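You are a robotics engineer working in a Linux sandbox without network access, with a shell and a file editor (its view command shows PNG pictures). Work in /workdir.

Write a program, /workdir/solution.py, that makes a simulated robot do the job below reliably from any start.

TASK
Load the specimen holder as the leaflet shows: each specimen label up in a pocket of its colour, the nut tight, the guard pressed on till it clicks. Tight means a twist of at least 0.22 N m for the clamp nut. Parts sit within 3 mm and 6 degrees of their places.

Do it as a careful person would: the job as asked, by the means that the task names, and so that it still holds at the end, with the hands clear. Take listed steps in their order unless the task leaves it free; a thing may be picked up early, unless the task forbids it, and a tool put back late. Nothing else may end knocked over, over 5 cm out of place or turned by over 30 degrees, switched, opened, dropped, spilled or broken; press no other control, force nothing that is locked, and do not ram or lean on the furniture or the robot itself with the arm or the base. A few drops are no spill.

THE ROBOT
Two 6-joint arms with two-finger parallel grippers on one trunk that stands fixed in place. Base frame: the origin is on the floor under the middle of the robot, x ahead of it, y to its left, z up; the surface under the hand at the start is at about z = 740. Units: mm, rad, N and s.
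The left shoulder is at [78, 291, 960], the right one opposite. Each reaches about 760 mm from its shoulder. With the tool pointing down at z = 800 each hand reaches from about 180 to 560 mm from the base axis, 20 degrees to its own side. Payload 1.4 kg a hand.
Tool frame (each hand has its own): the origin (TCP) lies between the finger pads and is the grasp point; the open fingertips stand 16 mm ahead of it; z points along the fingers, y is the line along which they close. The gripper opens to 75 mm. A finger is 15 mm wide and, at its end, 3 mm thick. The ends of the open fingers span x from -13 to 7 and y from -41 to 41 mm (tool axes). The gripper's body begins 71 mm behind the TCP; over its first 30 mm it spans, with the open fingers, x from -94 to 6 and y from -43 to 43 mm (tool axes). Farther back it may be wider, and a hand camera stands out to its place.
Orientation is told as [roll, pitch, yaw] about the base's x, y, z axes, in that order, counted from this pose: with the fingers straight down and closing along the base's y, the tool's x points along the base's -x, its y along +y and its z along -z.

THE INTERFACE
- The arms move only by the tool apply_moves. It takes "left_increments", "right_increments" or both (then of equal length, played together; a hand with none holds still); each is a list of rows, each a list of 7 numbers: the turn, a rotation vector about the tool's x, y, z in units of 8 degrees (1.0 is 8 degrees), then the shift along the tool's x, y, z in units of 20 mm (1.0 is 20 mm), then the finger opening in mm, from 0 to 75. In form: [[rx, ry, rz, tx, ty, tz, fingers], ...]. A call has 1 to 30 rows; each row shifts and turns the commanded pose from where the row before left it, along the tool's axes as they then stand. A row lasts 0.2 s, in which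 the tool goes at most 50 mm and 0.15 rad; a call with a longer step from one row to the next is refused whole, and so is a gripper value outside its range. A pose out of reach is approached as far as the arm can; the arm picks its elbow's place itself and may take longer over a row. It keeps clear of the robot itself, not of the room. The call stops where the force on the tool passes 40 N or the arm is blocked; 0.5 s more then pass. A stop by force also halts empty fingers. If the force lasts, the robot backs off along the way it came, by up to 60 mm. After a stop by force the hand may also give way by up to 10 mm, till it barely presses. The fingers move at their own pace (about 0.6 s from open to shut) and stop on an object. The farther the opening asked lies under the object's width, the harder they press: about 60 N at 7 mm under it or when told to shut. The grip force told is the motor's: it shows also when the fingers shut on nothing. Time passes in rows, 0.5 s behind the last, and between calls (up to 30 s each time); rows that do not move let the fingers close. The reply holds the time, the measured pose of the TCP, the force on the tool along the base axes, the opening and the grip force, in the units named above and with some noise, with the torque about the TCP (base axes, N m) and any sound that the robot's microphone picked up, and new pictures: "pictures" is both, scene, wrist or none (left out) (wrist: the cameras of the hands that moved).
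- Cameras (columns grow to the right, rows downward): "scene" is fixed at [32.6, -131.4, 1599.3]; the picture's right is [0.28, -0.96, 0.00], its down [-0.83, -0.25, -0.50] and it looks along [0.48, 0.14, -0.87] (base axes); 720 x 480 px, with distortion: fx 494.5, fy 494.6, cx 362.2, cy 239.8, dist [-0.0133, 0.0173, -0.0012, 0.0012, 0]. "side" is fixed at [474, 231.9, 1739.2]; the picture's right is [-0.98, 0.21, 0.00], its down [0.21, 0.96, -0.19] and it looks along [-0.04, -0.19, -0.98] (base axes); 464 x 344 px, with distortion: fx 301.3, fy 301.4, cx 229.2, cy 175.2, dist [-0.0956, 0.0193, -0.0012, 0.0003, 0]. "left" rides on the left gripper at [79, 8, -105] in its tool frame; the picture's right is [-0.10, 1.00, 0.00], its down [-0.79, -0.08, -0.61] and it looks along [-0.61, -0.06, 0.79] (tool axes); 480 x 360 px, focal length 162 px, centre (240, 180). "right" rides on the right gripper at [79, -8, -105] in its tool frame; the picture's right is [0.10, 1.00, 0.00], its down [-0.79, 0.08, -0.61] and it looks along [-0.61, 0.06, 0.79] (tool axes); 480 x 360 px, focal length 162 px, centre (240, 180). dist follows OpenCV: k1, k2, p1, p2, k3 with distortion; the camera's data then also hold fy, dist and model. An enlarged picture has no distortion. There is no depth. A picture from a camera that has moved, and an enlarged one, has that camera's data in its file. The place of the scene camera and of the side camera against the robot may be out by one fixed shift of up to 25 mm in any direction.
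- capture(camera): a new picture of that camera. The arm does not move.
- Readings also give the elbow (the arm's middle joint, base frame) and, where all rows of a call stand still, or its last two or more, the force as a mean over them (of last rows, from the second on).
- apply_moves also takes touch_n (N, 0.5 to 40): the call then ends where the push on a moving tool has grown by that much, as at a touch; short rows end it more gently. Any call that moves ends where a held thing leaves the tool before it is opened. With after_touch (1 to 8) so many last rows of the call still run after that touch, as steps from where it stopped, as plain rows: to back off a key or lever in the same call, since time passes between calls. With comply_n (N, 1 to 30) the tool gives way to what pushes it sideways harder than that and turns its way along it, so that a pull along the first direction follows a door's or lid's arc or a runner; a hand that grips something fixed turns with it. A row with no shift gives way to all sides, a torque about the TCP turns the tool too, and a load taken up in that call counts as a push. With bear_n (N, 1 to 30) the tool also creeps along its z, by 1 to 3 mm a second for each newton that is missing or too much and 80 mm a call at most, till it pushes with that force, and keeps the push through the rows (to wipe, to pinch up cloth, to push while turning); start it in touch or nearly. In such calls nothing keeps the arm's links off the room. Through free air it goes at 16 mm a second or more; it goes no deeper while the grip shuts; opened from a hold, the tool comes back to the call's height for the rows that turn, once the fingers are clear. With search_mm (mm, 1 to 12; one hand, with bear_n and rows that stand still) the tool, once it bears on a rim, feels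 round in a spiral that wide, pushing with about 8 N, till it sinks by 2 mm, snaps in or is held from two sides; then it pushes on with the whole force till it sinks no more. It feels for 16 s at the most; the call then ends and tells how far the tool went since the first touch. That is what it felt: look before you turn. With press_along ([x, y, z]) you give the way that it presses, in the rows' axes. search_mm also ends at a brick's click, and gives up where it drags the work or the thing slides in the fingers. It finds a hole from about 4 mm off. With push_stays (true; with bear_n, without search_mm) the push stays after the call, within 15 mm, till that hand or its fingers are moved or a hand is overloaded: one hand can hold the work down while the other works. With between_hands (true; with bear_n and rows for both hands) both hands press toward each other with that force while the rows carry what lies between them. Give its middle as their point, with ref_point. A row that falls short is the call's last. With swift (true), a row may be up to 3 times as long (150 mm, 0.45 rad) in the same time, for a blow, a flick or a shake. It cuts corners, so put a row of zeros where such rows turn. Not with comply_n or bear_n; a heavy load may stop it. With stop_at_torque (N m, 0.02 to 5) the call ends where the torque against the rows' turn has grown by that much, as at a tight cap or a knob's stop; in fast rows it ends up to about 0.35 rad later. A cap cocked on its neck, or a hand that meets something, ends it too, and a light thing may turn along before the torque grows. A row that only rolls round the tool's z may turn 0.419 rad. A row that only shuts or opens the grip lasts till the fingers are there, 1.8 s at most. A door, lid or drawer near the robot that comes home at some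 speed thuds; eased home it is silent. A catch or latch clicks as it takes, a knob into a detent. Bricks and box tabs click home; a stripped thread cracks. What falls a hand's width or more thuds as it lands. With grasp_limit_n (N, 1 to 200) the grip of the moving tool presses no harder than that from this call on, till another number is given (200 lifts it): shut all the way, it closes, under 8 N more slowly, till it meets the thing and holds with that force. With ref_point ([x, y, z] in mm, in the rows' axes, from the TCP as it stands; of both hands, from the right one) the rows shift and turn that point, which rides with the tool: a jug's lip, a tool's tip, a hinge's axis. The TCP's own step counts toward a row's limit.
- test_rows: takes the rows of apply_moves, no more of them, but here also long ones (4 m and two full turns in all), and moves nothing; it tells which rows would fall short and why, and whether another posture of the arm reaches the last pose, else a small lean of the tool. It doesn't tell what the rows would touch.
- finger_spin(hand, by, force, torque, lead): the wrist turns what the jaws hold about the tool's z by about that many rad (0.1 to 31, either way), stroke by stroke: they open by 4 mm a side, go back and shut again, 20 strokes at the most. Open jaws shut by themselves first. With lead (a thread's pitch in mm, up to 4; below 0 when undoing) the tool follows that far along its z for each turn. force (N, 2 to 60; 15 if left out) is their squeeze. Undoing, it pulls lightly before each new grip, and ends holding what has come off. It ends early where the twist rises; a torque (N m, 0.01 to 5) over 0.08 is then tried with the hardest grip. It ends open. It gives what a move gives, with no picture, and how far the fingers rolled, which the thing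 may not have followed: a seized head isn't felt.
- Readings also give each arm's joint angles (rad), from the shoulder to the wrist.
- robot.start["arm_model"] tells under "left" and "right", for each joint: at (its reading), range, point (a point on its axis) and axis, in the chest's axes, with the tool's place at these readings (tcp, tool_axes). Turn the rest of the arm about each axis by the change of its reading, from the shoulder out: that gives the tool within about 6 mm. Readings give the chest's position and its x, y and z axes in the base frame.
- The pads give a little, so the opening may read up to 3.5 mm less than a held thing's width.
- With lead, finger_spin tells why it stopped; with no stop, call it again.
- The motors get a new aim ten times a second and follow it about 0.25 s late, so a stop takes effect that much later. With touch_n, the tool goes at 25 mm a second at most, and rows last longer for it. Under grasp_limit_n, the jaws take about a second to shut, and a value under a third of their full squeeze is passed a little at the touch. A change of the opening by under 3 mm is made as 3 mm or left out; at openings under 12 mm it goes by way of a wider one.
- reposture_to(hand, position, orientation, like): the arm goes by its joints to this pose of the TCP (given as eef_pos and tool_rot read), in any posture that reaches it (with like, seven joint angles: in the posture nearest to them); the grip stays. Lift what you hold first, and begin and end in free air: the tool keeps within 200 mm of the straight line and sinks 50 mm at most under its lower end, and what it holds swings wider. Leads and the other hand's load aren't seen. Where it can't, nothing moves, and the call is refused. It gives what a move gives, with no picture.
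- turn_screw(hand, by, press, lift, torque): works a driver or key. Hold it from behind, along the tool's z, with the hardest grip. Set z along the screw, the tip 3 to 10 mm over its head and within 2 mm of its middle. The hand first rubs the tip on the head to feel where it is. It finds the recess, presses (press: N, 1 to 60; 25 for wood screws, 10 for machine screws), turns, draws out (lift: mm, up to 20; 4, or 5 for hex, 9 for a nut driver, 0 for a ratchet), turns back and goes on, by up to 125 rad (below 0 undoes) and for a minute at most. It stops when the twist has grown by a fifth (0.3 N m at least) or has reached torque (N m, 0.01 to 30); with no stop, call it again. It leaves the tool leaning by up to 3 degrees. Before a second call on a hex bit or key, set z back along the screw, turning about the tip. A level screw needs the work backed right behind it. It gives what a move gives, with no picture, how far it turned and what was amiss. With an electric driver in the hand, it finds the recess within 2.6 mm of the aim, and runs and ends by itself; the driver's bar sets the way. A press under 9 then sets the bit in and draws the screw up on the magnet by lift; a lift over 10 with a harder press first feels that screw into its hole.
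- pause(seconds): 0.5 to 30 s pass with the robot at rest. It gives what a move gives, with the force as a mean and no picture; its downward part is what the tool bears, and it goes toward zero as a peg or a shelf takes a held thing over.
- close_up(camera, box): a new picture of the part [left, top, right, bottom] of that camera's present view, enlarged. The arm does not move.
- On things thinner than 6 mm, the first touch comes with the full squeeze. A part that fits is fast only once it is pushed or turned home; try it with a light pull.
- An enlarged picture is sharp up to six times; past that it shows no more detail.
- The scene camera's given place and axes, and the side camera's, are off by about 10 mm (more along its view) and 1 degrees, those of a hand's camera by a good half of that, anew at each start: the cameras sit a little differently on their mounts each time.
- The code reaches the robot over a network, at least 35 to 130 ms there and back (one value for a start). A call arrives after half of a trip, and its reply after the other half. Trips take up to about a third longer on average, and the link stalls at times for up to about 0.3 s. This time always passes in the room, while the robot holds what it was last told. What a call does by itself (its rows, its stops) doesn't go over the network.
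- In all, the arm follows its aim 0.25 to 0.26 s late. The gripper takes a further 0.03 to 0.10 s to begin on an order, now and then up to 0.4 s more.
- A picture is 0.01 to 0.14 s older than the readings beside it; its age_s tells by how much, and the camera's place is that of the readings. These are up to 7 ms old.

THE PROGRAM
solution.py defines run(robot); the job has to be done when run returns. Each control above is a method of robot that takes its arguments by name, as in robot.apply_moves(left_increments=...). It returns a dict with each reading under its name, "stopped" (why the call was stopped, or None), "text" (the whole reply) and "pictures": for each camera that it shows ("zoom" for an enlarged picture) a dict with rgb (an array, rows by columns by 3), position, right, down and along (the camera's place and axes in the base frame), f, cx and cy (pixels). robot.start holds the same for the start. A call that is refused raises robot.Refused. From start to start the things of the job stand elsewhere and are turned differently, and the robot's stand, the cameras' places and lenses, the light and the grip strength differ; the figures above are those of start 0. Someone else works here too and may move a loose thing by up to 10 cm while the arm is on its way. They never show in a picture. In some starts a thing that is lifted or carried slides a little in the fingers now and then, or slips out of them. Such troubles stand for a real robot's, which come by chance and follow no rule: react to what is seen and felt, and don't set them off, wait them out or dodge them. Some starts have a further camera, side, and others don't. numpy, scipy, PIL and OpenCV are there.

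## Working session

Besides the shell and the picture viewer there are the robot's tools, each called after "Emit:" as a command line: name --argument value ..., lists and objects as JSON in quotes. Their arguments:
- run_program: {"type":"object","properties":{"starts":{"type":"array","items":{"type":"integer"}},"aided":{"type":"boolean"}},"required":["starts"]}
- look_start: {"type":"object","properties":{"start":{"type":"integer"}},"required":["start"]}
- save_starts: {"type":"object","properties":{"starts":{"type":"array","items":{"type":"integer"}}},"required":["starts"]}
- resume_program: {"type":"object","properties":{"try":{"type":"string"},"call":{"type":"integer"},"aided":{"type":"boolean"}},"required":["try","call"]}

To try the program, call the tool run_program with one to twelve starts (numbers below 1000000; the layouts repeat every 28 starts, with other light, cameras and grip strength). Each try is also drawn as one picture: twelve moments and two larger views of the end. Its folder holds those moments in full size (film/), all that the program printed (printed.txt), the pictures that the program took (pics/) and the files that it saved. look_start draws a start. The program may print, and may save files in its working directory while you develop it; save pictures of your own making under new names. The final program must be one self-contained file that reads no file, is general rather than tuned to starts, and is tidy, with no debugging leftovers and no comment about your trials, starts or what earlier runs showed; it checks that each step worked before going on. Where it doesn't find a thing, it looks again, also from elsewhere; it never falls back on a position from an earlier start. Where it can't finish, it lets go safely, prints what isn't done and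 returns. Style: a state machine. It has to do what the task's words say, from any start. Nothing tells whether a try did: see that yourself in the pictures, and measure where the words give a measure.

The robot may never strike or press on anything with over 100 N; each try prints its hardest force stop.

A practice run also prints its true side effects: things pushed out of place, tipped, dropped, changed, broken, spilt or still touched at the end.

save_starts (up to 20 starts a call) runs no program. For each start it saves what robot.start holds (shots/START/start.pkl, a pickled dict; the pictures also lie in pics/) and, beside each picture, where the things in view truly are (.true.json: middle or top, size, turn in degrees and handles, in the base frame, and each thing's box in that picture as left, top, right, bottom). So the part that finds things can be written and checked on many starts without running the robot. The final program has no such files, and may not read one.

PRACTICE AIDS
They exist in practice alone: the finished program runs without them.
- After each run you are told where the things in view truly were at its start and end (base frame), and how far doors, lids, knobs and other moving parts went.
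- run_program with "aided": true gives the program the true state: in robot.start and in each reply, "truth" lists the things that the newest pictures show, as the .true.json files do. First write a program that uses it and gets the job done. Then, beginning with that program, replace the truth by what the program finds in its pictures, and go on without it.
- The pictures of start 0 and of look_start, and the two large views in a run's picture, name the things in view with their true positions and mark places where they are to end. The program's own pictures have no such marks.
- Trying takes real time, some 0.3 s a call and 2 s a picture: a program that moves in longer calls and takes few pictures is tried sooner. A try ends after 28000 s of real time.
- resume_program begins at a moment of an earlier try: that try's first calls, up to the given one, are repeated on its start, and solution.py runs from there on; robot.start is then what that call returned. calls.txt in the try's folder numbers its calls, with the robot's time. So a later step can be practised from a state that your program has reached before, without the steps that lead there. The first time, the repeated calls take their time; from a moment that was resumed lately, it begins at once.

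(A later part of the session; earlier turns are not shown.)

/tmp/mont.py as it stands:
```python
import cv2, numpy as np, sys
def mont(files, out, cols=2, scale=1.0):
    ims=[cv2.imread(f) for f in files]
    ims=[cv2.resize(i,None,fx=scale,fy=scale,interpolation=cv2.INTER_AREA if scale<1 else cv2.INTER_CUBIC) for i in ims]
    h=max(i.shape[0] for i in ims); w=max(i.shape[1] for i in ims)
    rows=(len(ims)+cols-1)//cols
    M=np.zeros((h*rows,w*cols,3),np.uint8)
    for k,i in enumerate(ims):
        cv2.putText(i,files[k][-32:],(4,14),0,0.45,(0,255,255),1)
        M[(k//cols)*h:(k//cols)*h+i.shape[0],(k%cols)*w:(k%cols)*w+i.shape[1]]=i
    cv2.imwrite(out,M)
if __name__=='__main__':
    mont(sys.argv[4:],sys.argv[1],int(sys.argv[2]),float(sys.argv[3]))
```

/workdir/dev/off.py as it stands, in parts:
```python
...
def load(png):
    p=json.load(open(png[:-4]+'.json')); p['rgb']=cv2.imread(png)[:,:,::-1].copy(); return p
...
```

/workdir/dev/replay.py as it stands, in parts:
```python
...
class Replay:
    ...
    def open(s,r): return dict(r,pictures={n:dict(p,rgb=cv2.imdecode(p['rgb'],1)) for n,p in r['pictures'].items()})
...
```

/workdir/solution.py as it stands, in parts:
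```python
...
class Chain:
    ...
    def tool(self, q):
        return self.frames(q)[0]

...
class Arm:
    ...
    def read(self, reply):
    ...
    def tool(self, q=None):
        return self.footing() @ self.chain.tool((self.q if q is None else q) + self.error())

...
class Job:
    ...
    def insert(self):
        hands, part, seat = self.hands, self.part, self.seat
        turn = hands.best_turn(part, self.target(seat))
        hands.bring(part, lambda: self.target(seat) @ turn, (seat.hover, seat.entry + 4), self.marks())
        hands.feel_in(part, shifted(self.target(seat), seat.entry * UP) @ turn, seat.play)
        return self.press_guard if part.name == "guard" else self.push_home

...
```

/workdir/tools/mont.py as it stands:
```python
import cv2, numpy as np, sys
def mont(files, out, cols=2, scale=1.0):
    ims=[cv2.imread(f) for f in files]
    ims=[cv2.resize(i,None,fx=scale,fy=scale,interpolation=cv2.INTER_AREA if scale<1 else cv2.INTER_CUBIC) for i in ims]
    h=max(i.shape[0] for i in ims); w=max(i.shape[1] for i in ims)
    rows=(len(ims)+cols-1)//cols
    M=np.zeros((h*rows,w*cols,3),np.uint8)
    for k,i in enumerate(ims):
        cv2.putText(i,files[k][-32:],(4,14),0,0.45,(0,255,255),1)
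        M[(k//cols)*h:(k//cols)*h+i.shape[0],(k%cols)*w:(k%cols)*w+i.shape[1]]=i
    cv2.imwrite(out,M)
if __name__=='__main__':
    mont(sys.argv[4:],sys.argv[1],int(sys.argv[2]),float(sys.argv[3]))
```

```bash
cd /workdir && ls runs/027_start0 | tr '\n' ' ' && python tools/mont.py /tmp/m.png 3 0.62 runs/027_start0/o253.jpg runs/027_start0/o266.jpg runs/027_start0/o286.jpg runs/027_start0/o309.jpg runs/027_start0/o334.jpg runs/027_start0/o356.jpg && sed -n '/== reach_nut/,$p' runs/027_start3/log.txt | head -90
```

```text
calls.txt ck0013.pkl ck0028.pkl ck0054.pkl ck0062.pkl ck0074.pkl ck0082.pkl ck0097.pkl ck0105.pkl ck0118.pkl ck0124.pkl ck0139.pkl ck0146.pkl ck0158.pkl ck0165.pkl ck0178.pkl ck0188.pkl ck0203.pkl ck0211.pkl ck0227.pkl ck0234.pkl ck0248.pkl ck0268.pkl ck0288.pkl ck0315.pkl ck0340.pkl ck0362.pkl ck0394.pkl ck0419.pkl film film.png log.txt o005.jpg o006.jpg o008.jpg o009.jpg o012.jpg o013.jpg o017.jpg o020.jpg o030.jpg o032.jpg o054.jpg o057.jpg o059.jpg o064.jpg o066.jpg o076.jpg o078.jpg o084.jpg o086.jpg o097.jpg o100.jpg o102.jpg o107.jpg o109.jpg o118.jpg o120.jpg o122.jpg o126.jpg o128.jpg o139.jpg o142.jpg o144.jpg o149.jpg o151.jpg o158.jpg o160.jpg o162.jpg o167.jpg o169.jpg o178.jpg o180.jpg o182.jpg o190.jpg o192.jpg o203.jpg o206.jpg o208.jpg o213.jpg o215.jpg o227.jpg o230.jpg o232.jpg o236.jpg o238.jpg o248.jpg o250.jpg o253.jpg o266.jpg o271.jpg o274.jpg o286.jpg o291.jpg o294.jpg o309.jpg o317.jpg o320.jpg o334.jpg o343.jpg o346.jpg o356.jpg o364.jpg o367.jpg o377.jpg o388.jpg o396.jpg o399.jpg o413.jpg o422.jpg o425.jpg o439.jpg pics printed.txt rec.pkl solution.py start.pkl == reach_nut [321] t 733
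PICK nut [605.1 -94.8] right grip (41, 4.0) tilt 45 az 84 cost 0.0 final True t 733
  [324] nut: sup 0.95 n 86 chi 1 moved [ 0.4 -0.2  0.7]
  [327] nut: sup 0.69 n 86 chi 5 moved [ 0.3 -0.7 -0.9]
  [331] settle [2.1 3.2 5.5] 1.2deg -> [-7.6 -1.1 -4.9] 2.2deg in 4
  [336] settle [-2.1 -0.1 -9.9] 0.9deg -> [-0.3 -0.3  3.3] 0.4deg in 4
  stroke tilt 45 az [ 83.6 -35.4]
  [341] stroke turns 0.33 z 53.2 twists [0.09] last 0.09
  [344] pressure plate: sup 0.86 n 93 chi 1 moved [ 0.2  0.2 -0.7]
  [344] nut: sup 0.88 n 78 chi 3 moved [-0.  -0.4  0.4]
  [346] settle [-2.   4.6 -0.6] 0.4deg -> [0.7 0.4 1.5] 1.0deg in 2
  [351] stroke turns 0.66 z 53.1 twists [0.09] last 0.09
  [354] pressure plate: sup 0.85 n 91 chi 1 moved [ 0.1 -0.4 -1.4]
  [354] nut: sup 0.87 n 79 chi 3 moved [ 0.1 -0.2  0. ]
  [358] settle [-1.   3.9  2.3] 0.5deg -> [-1.2  1.7 -1.4] 0.9deg in 4
  [363] stroke turns 0.98 z 52.7 twists [0.12] last 0.12
  [366] pressure plate: sup 0.83 n 92 chi 0 moved [-0.  -0.1 -0.5]
  [366] nut: sup 0.90 n 78 chi 3 moved [ 0.  -0.4  0.1]
  [370] settle [-0.9  3.2  0.5] 0.4deg -> [-5.8  0.5 -9.1] 1.7deg in 4
Trouble: the fingers do not come round the nut
== recover [370] t 836
== search [372] t 839
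== reach_nut [372] t 839
PICK nut [605.5 -95.2] right grip (41, 4.0) tilt 45 az 84 cost 0.0 final True t 839
  [375] nut: sup 1.00 n 77 chi 3 moved [-1.5  0.4  0.4]
  [378] nut: sup 0.86 n 78 chi 2 moved [-0.3 -0.4 -0.3]
  [378] settle [ 2.3 -0.5  3.7] 0.7deg
  [383] settle [3.  0.1 0.9] 0.8deg -> [-3.4 -0.6 -6.5] 1.6deg in 4
  stroke tilt 45 az [ 83.6 -35.4]
  [388] stroke turns 1.31 z 52.4 twists [0.12] last 0.12
  [391] pressure plate: sup 0.83 n 89 chi 0 moved [ 0.   0.2 -0.5]
  [391] nut: sup 0.89 n 75 chi 2 moved [ 0.2 -0.1  0. ]
  [395] settle [-1.6  3.3 -0.2] 0.5deg -> [-4.9 -0.9 -2. ] 1.5deg in 4
Trouble: the fingers do not come round the nut
== recover [395] t 884
== search [397] t 888
== reach_nut [397] t 888
PICK nut [605.7 -95.3] right grip (41, 4.0) tilt 45 az 84 cost 0.0 final True t 888
  [400] nut: sup 1.00 n 79 chi 1 moved [-1.  -0.5 -1.8]
  [403] nut: sup 0.80 n 79 chi 1 moved [ 0.5 -0.1  0.7]
  [404] settle [3.3 0.4 5.7] 0.9deg -> [ 0.3 -0.4 -3.2] 0.4deg in 1
  [406] settle [-6.  -2.3 -6.8] 1.5deg -> [ 1.4 -0.1 -0.3] 0.6deg in 1
  stroke tilt 45 az [ 83.6 -35.4]
  [411] stroke turns 1.64 z 51.9 twists [0.13] last 0.13
  [414] pressure plate: sup 0.88 n 91 chi 0 moved [-0.3 -0.3 -0.1]
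  [414] nut: sup 0.80 n 75 chi 2 moved [-0.  -0.3  0.2]
  [418] settle [-2.8  2.9 -4.1] 0.5deg -> [2.3 1.1 4.5] 0.7deg in 4
Trouble: the fingers do not come round the nut
== recover [418] t 929
== search [420] t 932
== reach_nut [420] t 932
PICK nut [605.7 -95.5] right grip (41, 4.0) tilt 45 az 84 cost 0.0 final True t 932
  [423] nut: sup 0.95 n 77 chi 0 moved [ 0.3 -0.2 -0.3]
  [426] nut: sup 0.77 n 78 chi 1 moved [-0.1 -0.3 -0.3]
  [426] settle [-1.3  0.6  1.3] 0.4deg
  [431] settle [2.9 0.9 3. ] 0.9deg -> [-2.6 -0.5 -2.8] 1.1deg in 4
  stroke tilt 45 az [ 83.5 -35.5]
  [436] stroke turns 1.97 z 51.5 twists [0.12] last 0.12
  [439] pressure plate: sup 0.88 n 86 chi 0 moved [-0.1 -0.3 -0.5]
  [439] nut: sup 0.83 n 75 chi 2 moved [ 0.  -0.3  0.1]
  [441] settle [-2.   3.4 -1.2] 0.6deg -> [ 0.4 -0.   1.7] 0.7deg in 2
  [446] stroke turns 2.30 z 51.2 twists [0.12] last 0.12
  [449] pressure plate: sup 0.85 n 87 chi 0 moved [ 0.2  0.  -0. ]
  [449] nut: sup 0.77 n 74 chi 2 moved [ 0.1 -0.4  0.1]
  [452] settle [-2.4  3.7 -3.1] 0.8deg -> [-1.2 -0.8  1.6] 0.6deg in 3
  [457] stroke turns 2.63 z 50.8 twists [0.13] last 0.13
  [460] pressure plate: sup 0.85 n 82 chi 0 moved [-0.1  0.1 -0.4]
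  [460] nut: sup 0.89 n 74 chi 1 moved [ 0.1 -0.3  0.1]
  [464] settle [-1.4  4.   1.7] 0.5deg -> [-7.2 -1.3 -9.3] 2.3deg in 4
Trouble: the fingers do not come round the nut
== recover [464] t 1022
== search [466] t 1025
== reach_nut [466] t 1025
PICK nut [605.9 -96.1] right grip (41, 4.0) tilt 45 az 83 cost 0.0 final True t 1025
  [469] nut: sup 1.00 n 77 chi 1 moved [-0.9  0.4  0.3]
  [472] nut: sup 0.82 n 78 chi 1 moved [-0.4 -0.2 -0.4]
  [474] settle [ 2.1 -0.2  6.2] 1.0deg -> [2.3 0.2 2.5] 0.6deg in 2
  [478] settle [-5.2 -1.8 -8.8] 1.4deg -> [0.4 0.1 0.1] 0.8deg in 3
  stroke tilt 45 az [ 83.5 -35.5]
  [483] stroke turns 2.95 z 50.5 twists [0.09] last 0.09
  [486] pressure plate: sup 0.87 n 79 chi 0 moved [ 0.1  0.1 -0.4]
  [486] nut: sup 0.85 n 74 chi 1 moved [ 0.1 -0.1  0. ]
  [490] settle [-0.8  4.1  3.4] 0.7deg -> [ 4.1  1.5 13.2] 1.7deg in 4
Trouble: the fingers do not come round the nut
== recover [490] t 1072
== search [492] t 1076
== reach_nut [492] t 1076
PICK nut [606.  -96.1] right grip (41, 4.0) tilt 45 az 83 cost 0.0 final True t 1076
  [495] nut: sup 0.97 n 79 chi 0 moved [0.1 0.1 0. ]
  [498] nut: sup 0.76 n 75 chi 0 moved [ 0.1 -0.1 -0.3]
```

View /tmp/m.png

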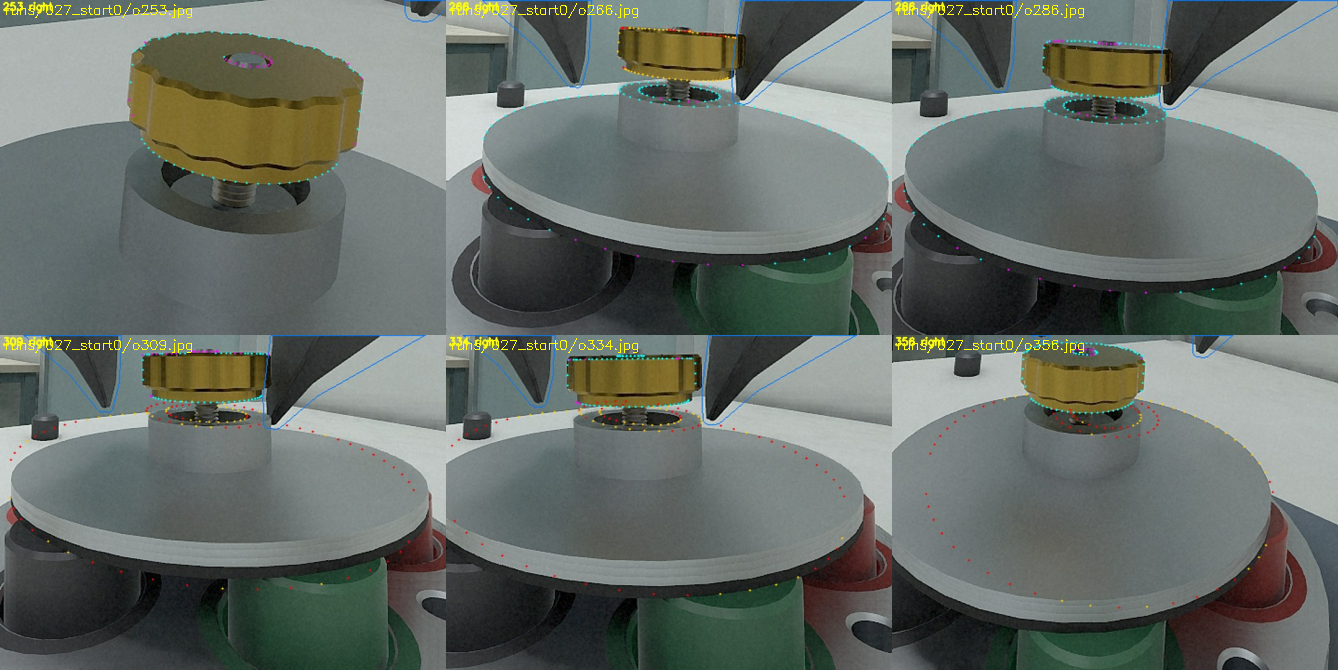

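```bash
cd /workdir && cat dev/joints.py && python dev/joints.py 027_start3 358 372 && python dev/joints.py 027_start3 483 491 && python dev/joints.py 027_start0 253 287
```

```text
# python dev/joints.py RUN lo hi : joint tracking of each follow()/resync
import sys,io,os,contextlib
sys.path.insert(0,'/workdir/dev'); from replay import Replay
import numpy as np
run=sys.argv[1]; lo,hi=int(sys.argv[2]),int(sys.argv[3])
g={}; f=f'/workdir/runs/{run}/solution.py'; exec(compile(open(f).read(),f,'exec'),g); g['_D']['save']=False; A=g['Arm']; old=A.follow; olds=A.resync; out=[]
def follow(self,path):
    q0=self.q.copy(); old(self,path)
    out.append(f"{self.robot.n} n{len(path)} dq {((path[-1]-q0)*1000).round().astype(int)} side {self.side.astype(int)} aim-q {((self.aim-self.q)*1000).round().astype(int)} err {((self.q-path[-1])*1000).round().astype(int)} F {self.force()}")
def resync(self):
    q0=self.q.copy(); olds(self); out.append(f"{self.robot.n} resync moved {((self.q-q0)*1000).round().astype(int)} F {self.force()}")
A.follow=follow; A.resync=resync; os.makedirs('/tmp/rp',exist_ok=True); os.chdir('/tmp/rp')
with contextlib.redirect_stdout(io.StringIO()): g['run'](Replay(run))
for l in out:
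    if lo<=int(l.split()[0])<=hi: print(l)
358 n1 dq [ -5  11   0   0 -14   0] side [-1  1 -1  1 -1 -1] aim-q [ -9  26 -15  12 -17  -9] err [ 4  2  5 -2  1 -2] F [-5.8 -0.4  0.7]
363 resync moved [-1 -1  1  0  0  0] F [-4.4 -2.3 -0.7]
364 n18 dq [ -290   145  -287   241 -1391 -2094] side [-1  1 -1  1 -1 -1] aim-q [ -7  32 -30  27 -18 -15] err [ 3 -4 10 -6  2  3] F [-11.1  -1.1   0.2]
367 n1 dq [-6  0  0  0  0  3] side [-1  1 -1  1 -1  1] aim-q [-10  26  -6  10 -18  14] err [  5   6 -23  16  -1  -2] F [-11.1  -1.2  -0.2]
368 n1 dq [-5  7  0  0  0  0] side [-1  1 -1  1 -1  1] aim-q [ -9  32 -15   9 -19   8] err [ 5 -4  9  2  1  6] F [-9.6 -1.4  0.5]
369 n1 dq [ -5   0   0   0   0 -19] side [-1  1 -1  1 -1 -1] aim-q [ -9  18   4   3 -16 -10] err [  4  14 -19   6  -2  -2] F [-11.5  -1.1   0.4]
370 n1 dq [-10   0   0   0 -20   0] side [-1  1 -1  1 -1 -1] aim-q [ -8  11  -8  -4 -17  -7] err [ 3  8 12  7  1 -2] F [1.3 0.8 1. ]
371 resync moved [ 2 -4  7 -4  1  2] F [-7.4 -1.6 -0.8]
372 n5 dq [ -2 -86  51  37  -1  -3] side [-1 -1  1  1  0 -1] aim-q [ -4 -29   0  32 -13  -5] err [  0 -12  14 -12  12  -7] F [10.8  2.3 -0.4]
483 resync moved [ 0 -1  2 -1  0  0] F [-2.7 -2.9 -0.5]
484 n18 dq [ -304   149  -297   243 -1421 -2112] side [-1  1 -1  1 -1 -1] aim-q [ -9  39 -45  35 -23 -16] err [  4 -11  24 -14   7   4] F [-11.4  -1.   -0.3]
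487 n1 dq [-7  6  0  0  0  0] side [-1  1 -1  1 -1 -1] aim-q [-11  23  -5   8 -18 -10] err [  6   5 -27  20   0  -3] F [-10.7  -0.9   0. ]
488 n1 dq [-6  8  0  0  0  0] side [-1  1 -1  1 -1 -1] aim-q [ -9  25 -27   9 -17 -10] err [ 5  3 22  0 -1  0] F [4.8 1.  1.2]
489 n1 dq [ -7   0 -24   0  -8   0] side [-1  1 -1  1 -1 -1] aim-q [-10  21 -34  12 -20 -10] err [ 5  4 13 -4  4  1] F [-1.4  0.3  0.3]
490 n1 dq [  0 -14   0   0  14  -6] side [-1 -1 -1  1  1 -1] aim-q [ -9 -31  -6   2  16 -15] err [ -1 -10 -29  10  -1   3] F [ 7.9  2.  -1.3]
491 resync moved [ 1 -4  9 -6 -2  0] F [-7.8 -0.2 -1.6]
254 n5 dq [  2  52 -20 -25   1   3] side [ 1  1 -1 -1 -1  1] aim-q [  1  18  13 -26 -17  13] err [  1  12 -34   4   0   2] F [-3.3 -1.   1.1]
255 n1 dq [ 0  7  0 19 -8 -2] side [ 1  1 -1  1 -1 -1] aim-q [  0  25  10  21 -19 -16] err [ 1  5  3  0  1 -1] F [-2.7 -0.4  1.2]
256 n1 dq [ 0 -7  0  0  0  0] side [ 1 -1 -1  1 -1 -1] aim-q [  0 -56  30   2 -16 -12] err [  0  14 -20  19  -3  -5] F [ 5.6  1.7 -1.9]
257 n1 dq [  0  -5   0   0   0 -11] side [ 1 -1 -1  1 -1 -1] aim-q [  0 -21 -24  28 -15 -22] err [  0 -21  54 -25  -1   5] F [ 4.   1.1 -1.7]
258 n1 dq [  0   0 -15   0   2   0] side [ 1 -1 -1  1  1 -1] aim-q [  0 -49  35 -15  17 -15] err [  0  28 -55  43   0  -7] F [ 8.5  1.9 -1.4]
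263 resync moved [  0   5 -10   5   0   0] F [ 0.  -0.2 -1.3]
264 n19 dq [ -350    12    -9    13 -1621 -2216] side [-1  1 -1  1 -1 -1] aim-q [ -2 -16  20 -10 -14 -19] err [ -2  44 -37  30  -2   2] F [-0.7  0.2  0.4]
267 resync moved [  1  17 -27   7  -1   2] F [ 9.1  1.2 -1.2]
268 n5 dq [  -3 -107   96   14   -1   -4] side [-1 -1  1  1  0 -1] aim-q [ -3 -47 -27  64 -28  -9] err [ -1   4  41 -44  30  -8] F [ 5.4  1.4 -5.1]
269 n6 dq [  -7 -121   14   76    6   13] side [-1 -1 -1  1  1  1] aim-q [ -5 -54  63 -10  19  22] err [  1  11 -79  30  -1  -7] F [ 5.5  1.9 -0.7]
272 n7 dq [  3  94  27 -78  -2  15] side [ 1  1 -1 -1 -1  1] aim-q [  2  31  15 -19 -16  16] err [  2  -4 -32  -4  -1  -1] F [-1.2 -0.9  2.1]
275 n1 dq [  0  21   0  19 -10   0] side [ 1  1 -1  1 -1  1] aim-q [  1  21  26  14 -17  13] err [  0   7 -12   6   1   4] F [-1.  -0.3  1.3]
276 n5 dq [  4  28  14 -46   5  -1] side [ 1  1  1 -1  1 -1] aim-q [  7  14  14 -34  18 -13] err [-3 14  0 11 -1 -3] F [-6.3 -1.8  1.2]
277 n1 dq [  0 -12   0 -13  -7   0] side [ 1 -1  1 -1 -1 -1] aim-q [  6 -49   8 -25 -20 -15] err [1 5 6 2 4 1] F [ 2.2  0.1 -2.1]
278 n1 dq [  0 -12   0   0  -5 -11] side [ 1 -1  1 -1 -1 -1] aim-q [  6 -41  -2 -14 -16 -19] err [  0  -2   9 -11   0   3] F [ 3.8  0.8 -2.1]
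283 resync moved [  0  20 -28  22   0   0] F [ 3.6  3.1 -1. ]
284 n19 dq [ -352   -40    64   -40 -1647 -2241] side [-1  1 -1  1 -1 -1] aim-q [ -3 -33  43 -31 -16 -12] err [ -1  61 -60  52   0  -5] F [-5.8 -0.5  0.3]
287 resync moved [  1  28 -34  11   0  -6] F [ 6.2  1.2 -1.3]
```

```bash
cd /workdir && cat > dev/track.py <<'E'
# python dev/track.py RUN... : tracking error of small follow() moves against the elbow angle
import sys,io,os,contextlib,pickle
sys.path.insert(0,'/workdir/dev'); from replay import Replay
import numpy as np
out=[]
for run in sys.argv[1:]:
    g={}; f=f'/workdir/runs/{run}/solution.py'; exec(compile(open(f).read(),f,'exec'),g); g['_D']['save']=False; A=g['Arm']; old=A.follow
    def follow(self,path,old=old):
        q0=self.q.copy(); a0=self.aim.copy(); old(self,path)
        e=(self.tool()-self.tool(path[-1]))[:3,3]
        out.append((run,self.robot.n,len(path),self.q.copy(),self.aim.copy(),e,self.load,path[-1]-q0,self.aim-a0,self.q-q0))
    A.follow=follow; os.makedirs('/tmp/rp',exist_ok=True); os.chdir('/tmp/rp')
    with contextlib.redirect_stdout(io.StringIO()): g['run'](Replay(run))
pickle.dump(out,open('/tmp/track.pkl','wb'))
E
timeout 550 python dev/track.py 027_start0 027_start3 027_start6 && python - <<'E'
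import pickle,numpy as np
o=pickle.load(open('/tmp/track.pkl','rb'))
q3=np.array([r[4][2] for r in o]); n=np.array([r[2] for r in o]); e=np.array([r[5] for r in o])
for lo,hi in zip([0.3,0.5,0.55,0.6,0.65,0.7,0.75,0.8,0.9,1.0,1.2],[0.5,0.55,0.6,0.65,0.7,0.75,0.8,0.9,1.0,1.2,3]):
    for name,m in (('small',n==1),('big',n>1)):
        k=(q3>=lo)&(q3<hi)&m
        if k.any(): print(lo,hi,name,k.sum(),'rms xy %.1f z %.1f'%(np.sqrt((e[k,:2]**2).sum(1).mean()),np.sqrt((e[k,2]**2).mean())),end=' | ')
    print()
E
```

```text
0.3 0.5 small 24 rms xy 3.3 z 6.3 | 0.3 0.5 big 10 rms xy 5.2 z 10.4 | 
0.5 0.55 small 90 rms xy 3.6 z 6.3 | 0.5 0.55 big 50 rms xy 5.6 z 6.9 | 
0.55 0.6 small 22 rms xy 2.7 z 6.0 | 0.55 0.6 big 32 rms xy 3.5 z 8.3 | 
0.6 0.65 small 12 rms xy 2.1 z 4.0 | 0.6 0.65 big 28 rms xy 6.8 z 6.7 | 
0.65 0.7 small 19 rms xy 2.2 z 3.2 | 0.65 0.7 big 17 rms xy 4.3 z 6.4 | 
0.7 0.75 small 2 rms xy 3.9 z 4.6 | 0.7 0.75 big 4 rms xy 4.9 z 9.8 | 
0.75 0.8 small 7 rms xy 1.2 z 1.7 | 0.75 0.8 big 8 rms xy 2.2 z 3.4 | 
0.8 0.9 small 10 rms xy 1.5 z 3.3 | 0.8 0.9 big 12 rms xy 3.2 z 3.5 | 
0.9 1.0 small 11 rms xy 1.4 z 3.0 | 0.9 1.0 big 10 rms xy 2.5 z 2.1 | 
1.0 1.2 small 43 rms xy 0.9 z 1.6 | 1.0 1.2 big 47 rms xy 2.1 z 1.8 | 
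1.2 3 small 34 rms xy 1.7 z 1.4 | 1.2 3 big 146 rms xy 1.9 z 1.6 | 
```

```bash
cd /workdir && cat /tmp/c1.py; python - <<'E'
import pickle,numpy as np
np.set_printoptions(precision=2,suppress=True,linewidth=200)
L=pickle.load(open('/workdir/runs/027_start0/rec.pkl','rb'))
for i in list(range(258,267))+list(range(278,287))+list(range(301,310)):
    n,k,r=L[i]
    rows=k.get('right_increments')
    print(i,n,len(rows) if rows else '', np.array(r['right_eef_pos']), np.degrees(r['right_tool_rot']).round(1),'F',np.array(r['right_ft_force']),'M',np.array(r['right_wrist_torque']),r['right_opening'],np.array(r['right_joint angles'])[[1,3,4,5,6]])
E
```

```text
import pickle,sys,numpy as np
np.set_printoptions(precision=2,suppress=True,linewidth=200)
L=pickle.load(open(f'/workdir/runs/{sys.argv[1]}/rec.pkl','rb'))
for i in range(int(sys.argv[2]),min(int(sys.argv[3]),len(L))):
    n,k,r=L[i]
    h=[x[:-11] for x in k if x.endswith('increments')]
    if h:
        h=h[0]; print(i,h,len(k[h+'_increments']),'t',r['t'],np.array(r[h+'_eef_pos']).round(0),np.array(r[h+'_joint angles']),r['stopped'] or '', '|', r['text'][r['text'].find('short')-60:r['text'].find('short')+140].replace('\n',' ') if 'short' in r['text'] else '')
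    else: print(i,n,k.get('camera',k.get('hand')))
258 apply_moves 7 [580.  -66.7 821.3] [  4.7 -46.1  84.7] F [ 7.8  1.5 -1. ] M [ 0.09  0.06 -0.04] 59.3 [ 1.3   0.47  1.12  0.79 -1.14]
259 apply_moves 1 [584.  -67.4 820.8] [  2.6 -45.9  86.2] F [4.1 1.2 0.2] M [ 0.06  0.29 -0.02] 40.2 [ 1.28  0.51  1.08  0.81 -1.15]
260 apply_moves 24 [573.5 -54.6 830.7] [ -8.6 -50.5 -30. ] F [-1.9 -1.7  2.4] M [-0.05  0.29  0.14] 39.3 [1.24 0.59 1.03 2.43 1.09]
261 apply_moves 2 [575.1 -53.2 831.7] [ -8.5 -50.5 -30. ] F [-0.8 -0.9  0.2] M [-0.03  0.12 -0.05] 39.3 [1.26 0.56 1.05 2.43 1.09]
262 apply_moves 1 [574.8 -53.7 831.6] [ -8.5 -50.5 -30. ] F [ 0.  -0.4 -0.6] M [-0.02  0.    0.01] 55.2 [1.25 0.57 1.04 2.43 1.09]
263 reposture_to  [575.2 -53.7 831.7] [ -8.5 -50.5 -30. ] F [ 0.  -0.2 -1.3] M [ 0.03  0.02 -0.04] 55.2 [1.25 0.56 1.05 2.43 1.09]
264 apply_moves 25 [575.1 -67.2 805.1] [  7.2 -44.9  82.2] F [7.7 2.2 0.4] M [-0.09  0.07 -0.06] 55.2 [ 1.31  0.51  1.09  0.81 -1.12]
265 pause  [577.7 -62.5 808.1] [  6.3 -46.8  83.7] F [8.5 2.1 0.3] M [ 0.04  0.12 -0.05] 55.4 [ 1.32  0.48  1.09  0.78 -1.14]Traceback (most recent call last):
  File "<stdin>", line 7, in <module>
KeyError: 'right_eef_pos'
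```

View /workdir/runs/027_start0/film.png

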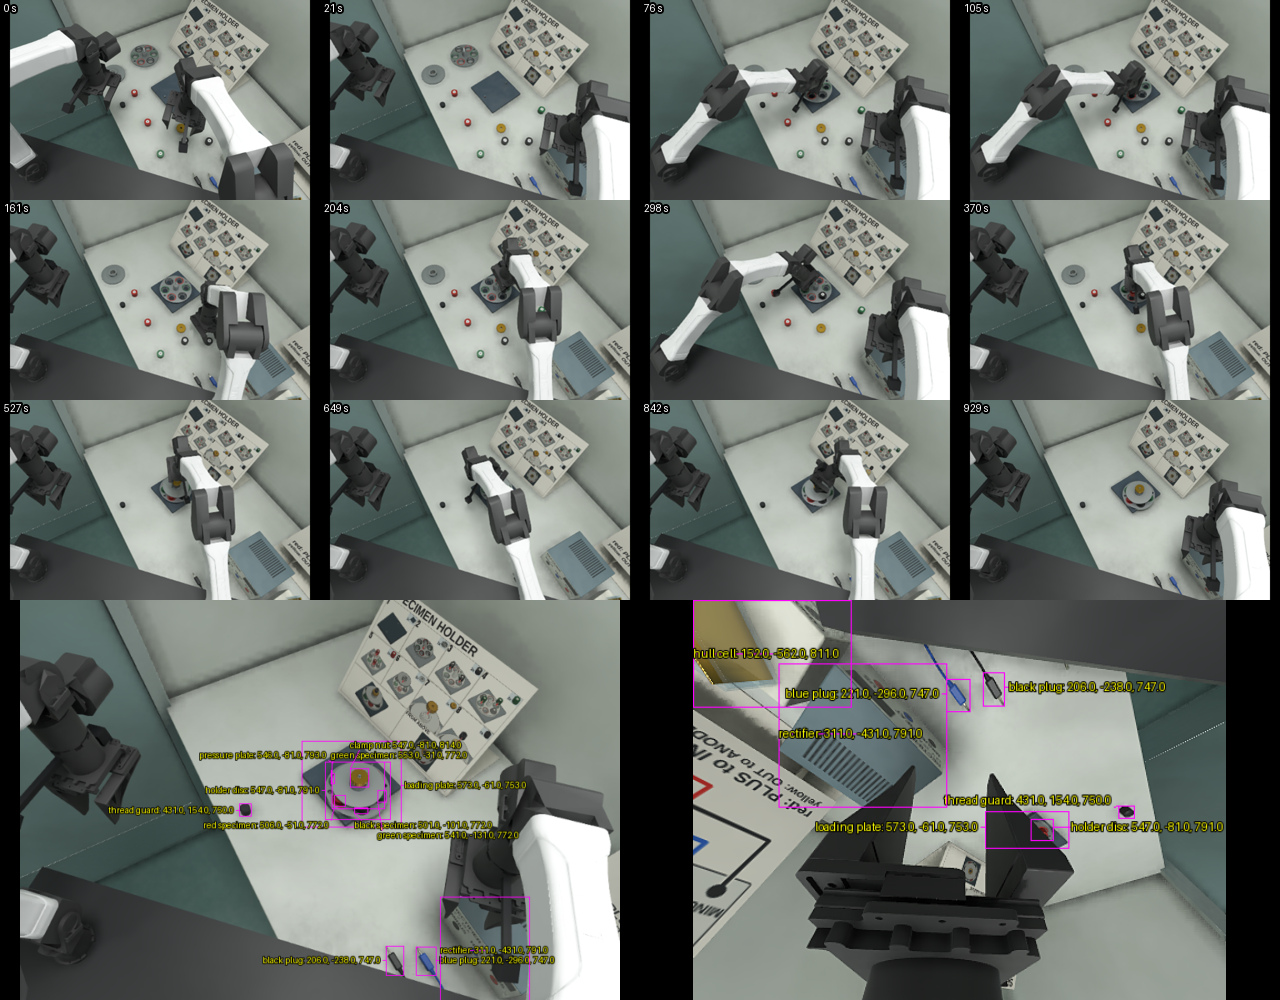

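```bash
cd /workdir && cat dev/plan_eval.py dev/fake.py && cat src/g_world.py
```

```text
exec(open('/workdir/dev/off.py').read())
from multiprocessing import Pool
NAME={'loading plate':'plate','holder disc':'disc','black specimen':'black','green specimen':'green','red specimen':'red','pressure plate':'pressure plate','clamp nut':'nut','thread guard':'guard'}
class R: pass
def one(s):
    r=R(); r.start=pickle.load(open(f'/workdir/shots/{s}/start.pkl','rb')); w=World(r); t0=time.process_time()
    for t in truth(s):
        if t['name'] in NAME:
            w.parts.append(Part(NAME[t['name']],w.belief.add(standing(*t['centre'][:2],TABLE,rad(t['yaw']-90)),ON_TABLE))); w.parts[-1].sightings={1:1,2:1}; w.parts[-1].pin_votes[0]=1
    plate=w.one('plate').pose(); D=plate@standing(0,0,16); out=[]; free=list(POCKETS)
    far=lambda p:min(norm((p.pose()[:3,3]-a.chain.points[0])[:2]) for a in w.arms.values())
    say=lambda name,m:out.append(f"{name[:3]}{'' if m.final else '>'}{m.arm.hand[0].upper()}{np.degrees(m.tilt):.0f}{'s' if m.grip!=KINDS[name].grips[0] else ''}/{m.cost:.0f}")
    for p in w.known():
        P=Planner(w,p,True)
        if p.name not in ('plate','disc') and P.hemmed_in():
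            m=P.relay(P.picking,Move(np.inf)); out.append('EARLY')
            if m.arm: say(p.name,m); w.cleared.append(p.hull()[:,:2]); p.place.value=m.target
    for name in ['disc','black','green','red','pressure plate','nut','guard']:
        for p in w.all(name):
            for n in range(4):
                seats=[D] if name=='disc' else [D@standing(*c,2) for k,c in free if k==name] if name in TINT else [D@standing(0,0,{'pressure plate':26,'nut':52,'guard':59}[name])]
                P=Planner(w,p); w.cleared.append(p.hull()[:,:2])
                if name=='disc' and n==0: out.append(f'[{far(p):.0f} {P.picking(P.source):.0f}]')
                if name=='disc' and P.picking(P.source)>14:
                    a,ps=P.drag()
                    if a:
                        ps=[P.source@T for T in ps]; d=(carry(ps[-1],[0,0,16])-carry(ps[0],[0,0,16]))*[1,1,0]; p.place.value=shifted(P.source,d)
                        out.append(f'DRAG{norm(d):.0f}@{np.degrees(np.arccos(-ps[0][2,2])):.0f}-{np.degrees(np.arccos(-ps[-1][2,2])):.0f}r{np.degrees(a.solve(ps[0])[5]):.0f}c{max(P.after.strain(a,T,hand_points(0)) for T in ps):.0f}[{far(p):.0f}]'); continue
                m=P.plan(seats,6+4*n)
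                if not np.isfinite(m.cost): out.append(f'{name[:3]}:NONE({far(p):.0f})'); p.place.value=seats[0]; break
                if m.cost>7 or n or name=='disc': say(name,m)
                p.place.value=m.target
                if m.final: free=[(k,c) for k,c in free if norm((D@standing(*c,2)-m.target)[:3,3])>1]; break
    return f'{s} '+' '.join(out)+f' ({time.process_time()-t0:.0f}s)'
if __name__=='__main__':
    cv2.setNumThreads(1)
    for l in Pool(2).map(one,[int(a) for a in sys.argv[1:]] or range(20),1): print(l)
# kinematic stand-in robot for syntax checks
import pickle,sys,numpy as np
sys.path.insert(0,'/workdir/dev'); import kin
from scipy.spatial.transform import Rotation as Rot
class Fake:
    class Refused(Exception): pass
    def __init__(s,n):
        s.start=pickle.load(open(f'/workdir/shots/{n}/start.pkl','rb')); s.ch={h:kin.Chain(s.start,h) for h in('left','right')}
        s.T={h:kin.read_pose(s.start,h) for h in s.ch}; s.q={h:s.ch[h].q0.copy() for h in s.ch}; s.g={h:75 for h in s.ch}; s.calls=0
    def reply(s,**k):
        s.calls+=1; assert s.calls<5000
        r=dict(stopped=None,text='',t=0,pictures={},**k)
        for h in s.ch:
            T=s.ch[h].fk(s.q[h]); r[h+'_eef_pos']=T[:3,3].round(1).tolist(); r[h+'_tool_rot']=Rot.from_matrix(T[:3,:3]@kin.DOWN).as_euler('xyz').round(3).tolist()
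            r[h+'_joint angles']=np.insert(s.q[h],2,0).round(3).tolist(); r[h+'_opening']=s.g[h]; r[h+'_ft_force']=[0,0,0]; r[h+'_grip_force']=0; r[h+'_wrist_torque']=[0,0,0]
        return r
    def apply_moves(s,**k):
        for h in s.ch:
            rows=k.get(h+'_increments',[]); assert len(rows)<=30
            for r in rows:
                v=np.radians(8)*np.array(r[:3]); t=20*np.array(r[3:6]); assert np.linalg.norm(v)<=.15 and np.linalg.norm(t)<=50,r
                s.T[h]=s.T[h]@kin.pose(kin.rotm(v),t); s.g[h]=r[6]; a=s.ch[h].solve(s.T[h]); assert a is not None
                b=np.array([6,27,16,21,16,13])/1e3; s.q[h]=np.clip(s.q[h],a-b,a+b)
        return s.reply()
    def reposture_to(s,hand,position,orientation,like=None):
        s.T[hand]=kin.pose(Rot.from_euler('xyz',orientation).as_matrix()@kin.DOWN,position); return s.reply()
    def capture(s,camera):
        r=s.reply(); r['pictures']={camera:s.start['pictures'][camera]}; return r
    def close_up(s,camera,box):
        r=s.reply(); r['pictures']={'zoom':s.start['pictures'][camera]}; return r
if __name__=='__main__':
    import os; os.chdir('/tmp'); g={}; exec(compile(open('/workdir/solution.py').read(),'solution.py','exec'),g); g['run'](Fake(int(sys.argv[1])))
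# ----------------------------------------------------------------------------
# What is known of the room, and how pictures add to it
# ----------------------------------------------------------------------------

ON_TABLE = np.array([0.002, 0.002, 0.3, 60.0, 60.0, 0.3])
GRASP_POINT = np.array([0.0, 0.0, 11.0])
NUDGE = np.array([0.06, 0.06, 0.08, 5.0, 5.0, 4.0])


def box(xs, ys, zs):
    return np.array([[x, y, z] for x in xs for y in ys for z in zs], float)


def hand_pieces(opening):
    """The gripper and its camera as convex pieces, in the tool's frame."""
    g = opening / 2
    sections = [box((back, front), (g, g + thick), (z,))
                for z, back, front, thick in ((16, -4, 7, 3), (-6, -24, 7, 9), (-40, -56, 6, 28), (-58, -78, 6, 36))]
    fingers = [np.vstack(pair) * [1, way, 1] for pair in zip(sections, sections[1:]) for way in (-1, 1)]
    camera = carry(pose(rotm([0, -0.66, 0]), [79, 0, -105]), box((-8, 8), (-22, 22), (-32, 0)))
    return fingers + [box((-85, 0), (-48, 48), (-71, -58)), box((-94, 6), (-43, 43), (-101, -71)),
                      box((-80, -8), (-36, 36), (-190, -101)), camera]


def link_pieces(arm):
    joints = carry(arm.footing(), arm.chain.frames(arm.q + arm.error())[2])
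    corners = 38 * box(*[(-1, 1)] * 3)
    return [np.vstack([a + corners, b + corners]) for a, b in zip(joints[:4], joints[1:5])]


class Camera:
    def __init__(self, name, start, belief, arm=None):
        self.name, self.arm, self.lens = name, arm, View(start["pictures"][name])
        if arm:
            self.mount = belief.add(inv(arm.told) @ self.lens.told, [0.012] * 3 + [5.0] * 3)
        else:
            self.mount = belief.add(self.lens.told, [0.018] * 3 + [18.0, 18.0, 25.0])
        self.unknowns = [self.mount] + (arm.unknowns if arm else [])
        self.white, self.calibrated = None, False

    def pose(self):
        return self.arm.tool() @ self.mount.value if self.arm else self.mount.value

    def frame(self, points):
        """The box of the camera's picture that just holds these points."""
        size = np.array([self.lens.width, self.lens.height])
        pixels = self.lens.image(carry(inv(self.pose()), points)).clip(0, size)
        half = size / 2 * np.clip((np.ptp(pixels, axis=0) / size).max(), 1 / 5, 1)
        middle = np.clip((pixels.min(0) + pixels.max(0)) / 2, half, size - half)
        return [int(round(v)) for v in (*(middle - half), *(middle + half))]


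class Part:
    """place is the part's pose on its parent: the arm that holds it, the part that it sits on, or None for the table."""

    def __init__(self, name, place):
        self.name, self.kind, self.place = name, KINDS[name], place
        self.parent, self.grip, self.failed_moves = None, None, []
        self.sightings, self.pin_votes = {}, np.zeros(2)

    @property
    def held(self):
        return isinstance(self.parent, Arm)

    @property
    def unknowns(self):
        return [self.place] + (self.parent.unknowns if self.parent else [])

    @property
    def sure(self):
        """Whether it has been seen from two places at least and, if it is the plate, its pins as well."""
        return len(self.sightings) > 1 and (self.name != "plate" or np.ptp(self.pin_votes) > 0.2)

    @property
    def pin_yaw(self):
        return self.pin_votes.argmax() * np.pi / 2

    def pose(self):
        return self.parent.pose() @ self.place.value if self.parent else self.place.value

    def hull(self, margin=0.0):
        radius = self.kind.radius * (1.4 if self.name == "plate" else 1.0) + margin
        rings = [circle(radius, z, count=12) for z in (-margin, self.kind.solids[0][2])]
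        return carry(self.pose(), np.vstack(rings + [(self.kind.height + margin) * UP]))


class World:
    def __init__(self, robot):
        self.robot, self.belief = robot, Belief()
        self.arms = {hand: Arm(robot, hand, self.belief) for hand in ("left", "right")}
        self.cameras = {name: Camera(name, robot.start, self.belief, self.arms.get(name))
                        for name in ("scene", "side", "left", "right") if name in robot.start["pictures"]}
        self.parts, self.cleared = [], [np.array([[200.0, -40], [200, 40], [300, 0]])]

    def all(self, name):
        """The parts of a kind: those in hand or in place, and then the ones seen most often."""
        parts = [part for part in self.parts if part.name == name and part.sightings]
        return sorted(parts, key=lambda p: (p.parent is None, not p.sure, -sum(p.sightings.values())))[:KINDS[name].number]

    def one(self, name):
        return next(iter(self.all(name)), None)

    def known(self):
        return [part for name in KINDS for part in self.all(name)]

    def missing(self):
        return [name for name, kind in KINDS.items() if sum(part.sure for part in self.all(name)) < kind.number]

    def attach(self, part, parent, sigmas, adjust=lambda T: T):
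        """Hands a part over to a new parent; adjust tells how that changes its pose on the parent."""
        self.belief.redefine(part.place, lambda: adjust(inv(parent.pose()) @ part.pose() if parent else part.pose()),
                             part.unknowns + (parent.unknowns if parent else []), sigmas)
        part.parent = parent

    def lose(self, part, shift=0.0):
        """Takes a part to be anywhere on the table round about, until it is seen again."""
        T = shifted(part.pose(), shift)
        self.attach(part, None, ON_TABLE, lambda _: standing(T[0, 3], T[1, 3], TABLE, yaw_of(T)))
        part.sightings = {}

    def look(self, camera, points=None):
        """A new picture, enlarged on these points if they are given, with the robot masked in it."""
        if points is None:
            view = View(self.robot.capture(camera=camera.name)["pictures"][camera.name], camera.white)
            camera.white = view.white
        else:
            view = View(self.robot.close_up(camera=camera.name, box=camera.frame(points))["pictures"]["zoom"], camera.white)
        view.camera = camera
        return self.masked(view)

    def masked(self, view):
        view.T, view.hidden[:] = view.camera.pose(), 0
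        for arm in self.arms.values():
            own = arm is view.camera.arm
            for piece in [carry(arm.tool(), piece) for piece in hand_pieces(arm.opening)] + ([] if own else link_pieces(arm)):
                points = carry(inv(view.T), piece)
                if points[:, 2].min() > 20:
                    view.cover(points, view.hidden, 0.006 * view.f[0] + 1)
        return view

    def take(self, view, predict, unknowns, fit, size, period=2 * np.pi, trial=False):
        """Feeds a fit to the filter, allowing for the errors of the model; or only tells how unlikely it is."""
        T, doubt = self.belief.doubt(predict, unknowns)
        yaw = yaw_of(inv(fit.T) @ T)
        D = standing(0, 0, 0, yaw - wrap(yaw, period) if period else yaw)
        seen, M = fit.T @ D, np.kron(np.eye(2), D[:3, :3])
        eye = inv(seen)[:3, 3]
        pixels, across = view.f[0] * size / norm(eye), 0.15 + 0.3 * norm(eye) / view.f[0]
        floor = np.diag([0.004 + 0.4 / pixels] * 2 + [0.003 + 0.3 / pixels if period else 10.0] + [across] * 3) ** 2
        floor[3:, 3:] += np.outer(eye, eye) * (0.002 + 0.3 / pixels) ** 2
        soften = np.linalg.inv(np.eye(6) + M.T @ fit.info @ M @ floor)
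        information, pull = soften @ M.T @ fit.info @ M, soften @ M.T @ fit.pull
        if trial:
            miss = twist(inv(seen) @ T)
            return miss @ np.linalg.solve(np.eye(6) + information @ doubt, information @ miss)
        self.belief.update(predict, unknowns, seen, information, pull)
        view.T = view.camera.pose()

    def take_part(self, view, part, fit, trial=False):
        return self.take(view, lambda: inv(view.camera.pose()) @ part.pose(), view.camera.unknowns + part.unknowns,
                         fit, part.kind.radius, part.kind.period, trial)

    def calibrate(self, arm):
        """Finds where the hand's camera sits from the fingers that it shows."""
        camera = self.cameras[arm.hand]
        view = self.look(camera, carry(arm.tool(), box((-40, 10), (-62, 62), (-30, 30))))
        view.hidden[:] = 0
        T, doubt = self.belief.doubt(lambda: inv(camera.mount.value), [camera.mount])
        spread = np.sqrt(np.trace(doubt[3:, 3:])) * view.f[0] / norm(T[:3, 3])
        fit = Fit(view, fingers_shape(arm.opening), T).slide(1.6 * spread + 3).refine(doubt * 2, (0.4 * spread + 4, 8, 5, 3), T)
        if fit.support > 0.7:
            self.take(view, lambda: inv(camera.mount.value), [camera.mount], fit, 40.0)
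        return fit.support > 0.7

    def outline_of(self, part):
        """The part's shape, less what the parts around it hide."""
        back = inv(part.pose())
        others = [(carry(back, other.pose()[:3, 3]), other.kind.solids) for other in self.known() if other is not part]

        def shape(o):
            part.kind.shape(o)
            if part.name == "plate" and part.sure:
                pins_shape(o, part.pin_yaw)
            for centre, solids in others:
                for radius, low, high in solids if norm(centre) < 220 else ():
                    o.solid(radius, centre[2] + low, centre[2] + high, centre[:2])
        return shape

    def measure(self, view, part, support=0.65):
        """Fits a part where it should be or, failing that, a little way off. Tells whether it was found."""
        expected, doubt = self.belief.doubt(lambda: inv(view.camera.pose()) @ part.pose(), view.camera.unknowns + part.unknowns)
        nudge = NUDGE * ([0.03, 0.03, 1, 1, 1, 0.1] if part.parent is None else 1)
        guesses, fits = [(expected, 0.1 * nudge), (expected, nudge)], []
        for angle in (-0.18, 0.18, -0.36, 0.36) if part.held else ():
            guesses.append((expected @ inv(part.place.value) @ turned(part.place.value, [0, angle, 0], GRASP_POINT), nudge))
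        for T, extra in guesses:
            wide = 1.5 * doubt + np.diag(extra) ** 2
            spread = view.f[0] / norm(T[:3, 3]) * np.sqrt(np.linalg.eigvalsh(wide[3:, 3:])[-1])
            fit = Fit(view, self.outline_of(part), T)
            if T[2, 3] < 40 or len(fit.lay_out()[0]) < 10:
                return False
            fit.slide(2.5 * spread + 2)
            if part.name == "nut":
                fit.spin(rad(np.arange(-9, 12, 3.75)))
                T = T @ standing(0, 0, 0, yaw_of(inv(T) @ fit.T))
            fits.append(fit.refine(wide, (min(0.5 * spread, 10) + 3, 4, 3), T))
            if fit.support > (0.85 if len(fits) < 2 else 0.72):
                break
        fit = max(fits, key=lambda f: f.support + 0.1 * (f is fits[0]))
        if fit.support < support or fit.count < 20:
            return False
        if self.take_part(view, part, fit, trial=True) > 30:
            self.belief.loosen(part.place, np.hypot(nudge, twist(inv(expected) @ fit.T) * (part.parent is not None)))
        self.take_part(view, part, fit)
        self.note(view, part, fit)
        return True

    def note(self, view, part, fit):
        part.sightings[tuple(np.rint(view.told[:3, 3] / 70))] = fit.support
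        if part.name == "plate" and not any(other.name == "disc" and other.parent for other in self.parts):
            self.count_pins(view, part)

    def count_pins(self, view, plate):
        """Votes for the two sides of the plate that show a bright dot with dark all round it."""
        T, level = inv(view.T) @ plate.pose(), view.maps[..., LUM].copy()
        for k in range(4):
            centre = PIN_OFFSET * rotm([0, 0, k * np.pi / 2])[:2, 0]
            dot, ring = (view.image(carry(T, circle(radius, PIN_TOP - 1, centre, 12))) for radius in (1.5, 11.0))
            if view.shows(dot).all():
                plate.pin_votes[k % 2] += max(0.0, sample(level, dot[None]).max() - np.percentile(sample(level, ring[None]), 80) - 0.05)

    def search(self, view):
        """Looks a picture over for parts that stand on the table, and matches them with the known ones."""
        for part in self.known():
            if part.held or part.parent and self.one("plate"):
                view.cover(carry(inv(view.T), part.hull(3.0)), view.hidden, 2.0)
        for _ in range(2):
            doubt = self.belief.doubt(view.camera.pose, view.camera.unknowns)[1]
            tilt, before = np.sqrt(np.linalg.eigvalsh(doubt[:3, :3])[-1]) + 0.003, view.T
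            found, waiting = spot(view, tilt), [part for part in self.parts if part.parent is None]
            if tilt < 0.03:
                break
            self.match(view, [sighting for sighting in found if sighting[0] != "guard"], list(waiting))
            if norm(rotv(before[:3, :3].T @ view.T[:3, :3])) < 0.02:
                break
        for name, fit in self.match(view, found, waiting):
            x, y = view.at_height(view.image(fit.T[:3, 3]), TABLE)[:2]
            if all(norm(other.pose()[:2, 3] - (x, y)) > other.kind.radius + 5 for other in self.known()
                   if other.sure or other.kind.radius > KINDS[name].radius):
                part = Part(name, self.belief.add(standing(x, y, TABLE, yaw_of(view.T @ fit.T)), ON_TABLE))
                self.parts.append(part)
                self.take_part(view, part, fit)
                self.note(view, part, fit)

    def match(self, view, found, parts):
        """Takes in the sightings that agree with known parts, the surest first, and returns the others."""
        found = list(found)
        for _ in range(len(found)):
            cost = np.array([[min(self.take_part(view, part, fit, trial=True), 40) if part.name == name else 40
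                              for part in parts] for name, fit in found]).reshape(len(found), len(parts))
            pairs = [(i, j) for i, j in zip(*linear_sum_assignment(cost)) if cost[i, j] < 40]
            if not pairs:
                break
            i, j = min(pairs, key=lambda pair: cost[pair] + 15 * parts[pair[1]].kind.number - parts[pair[1]].kind.radius / 5)
            part, fit = parts.pop(j), found.pop(i)[1]
            self.take_part(view, part, fit)
            self.note(view, part, fit)
        return found
```

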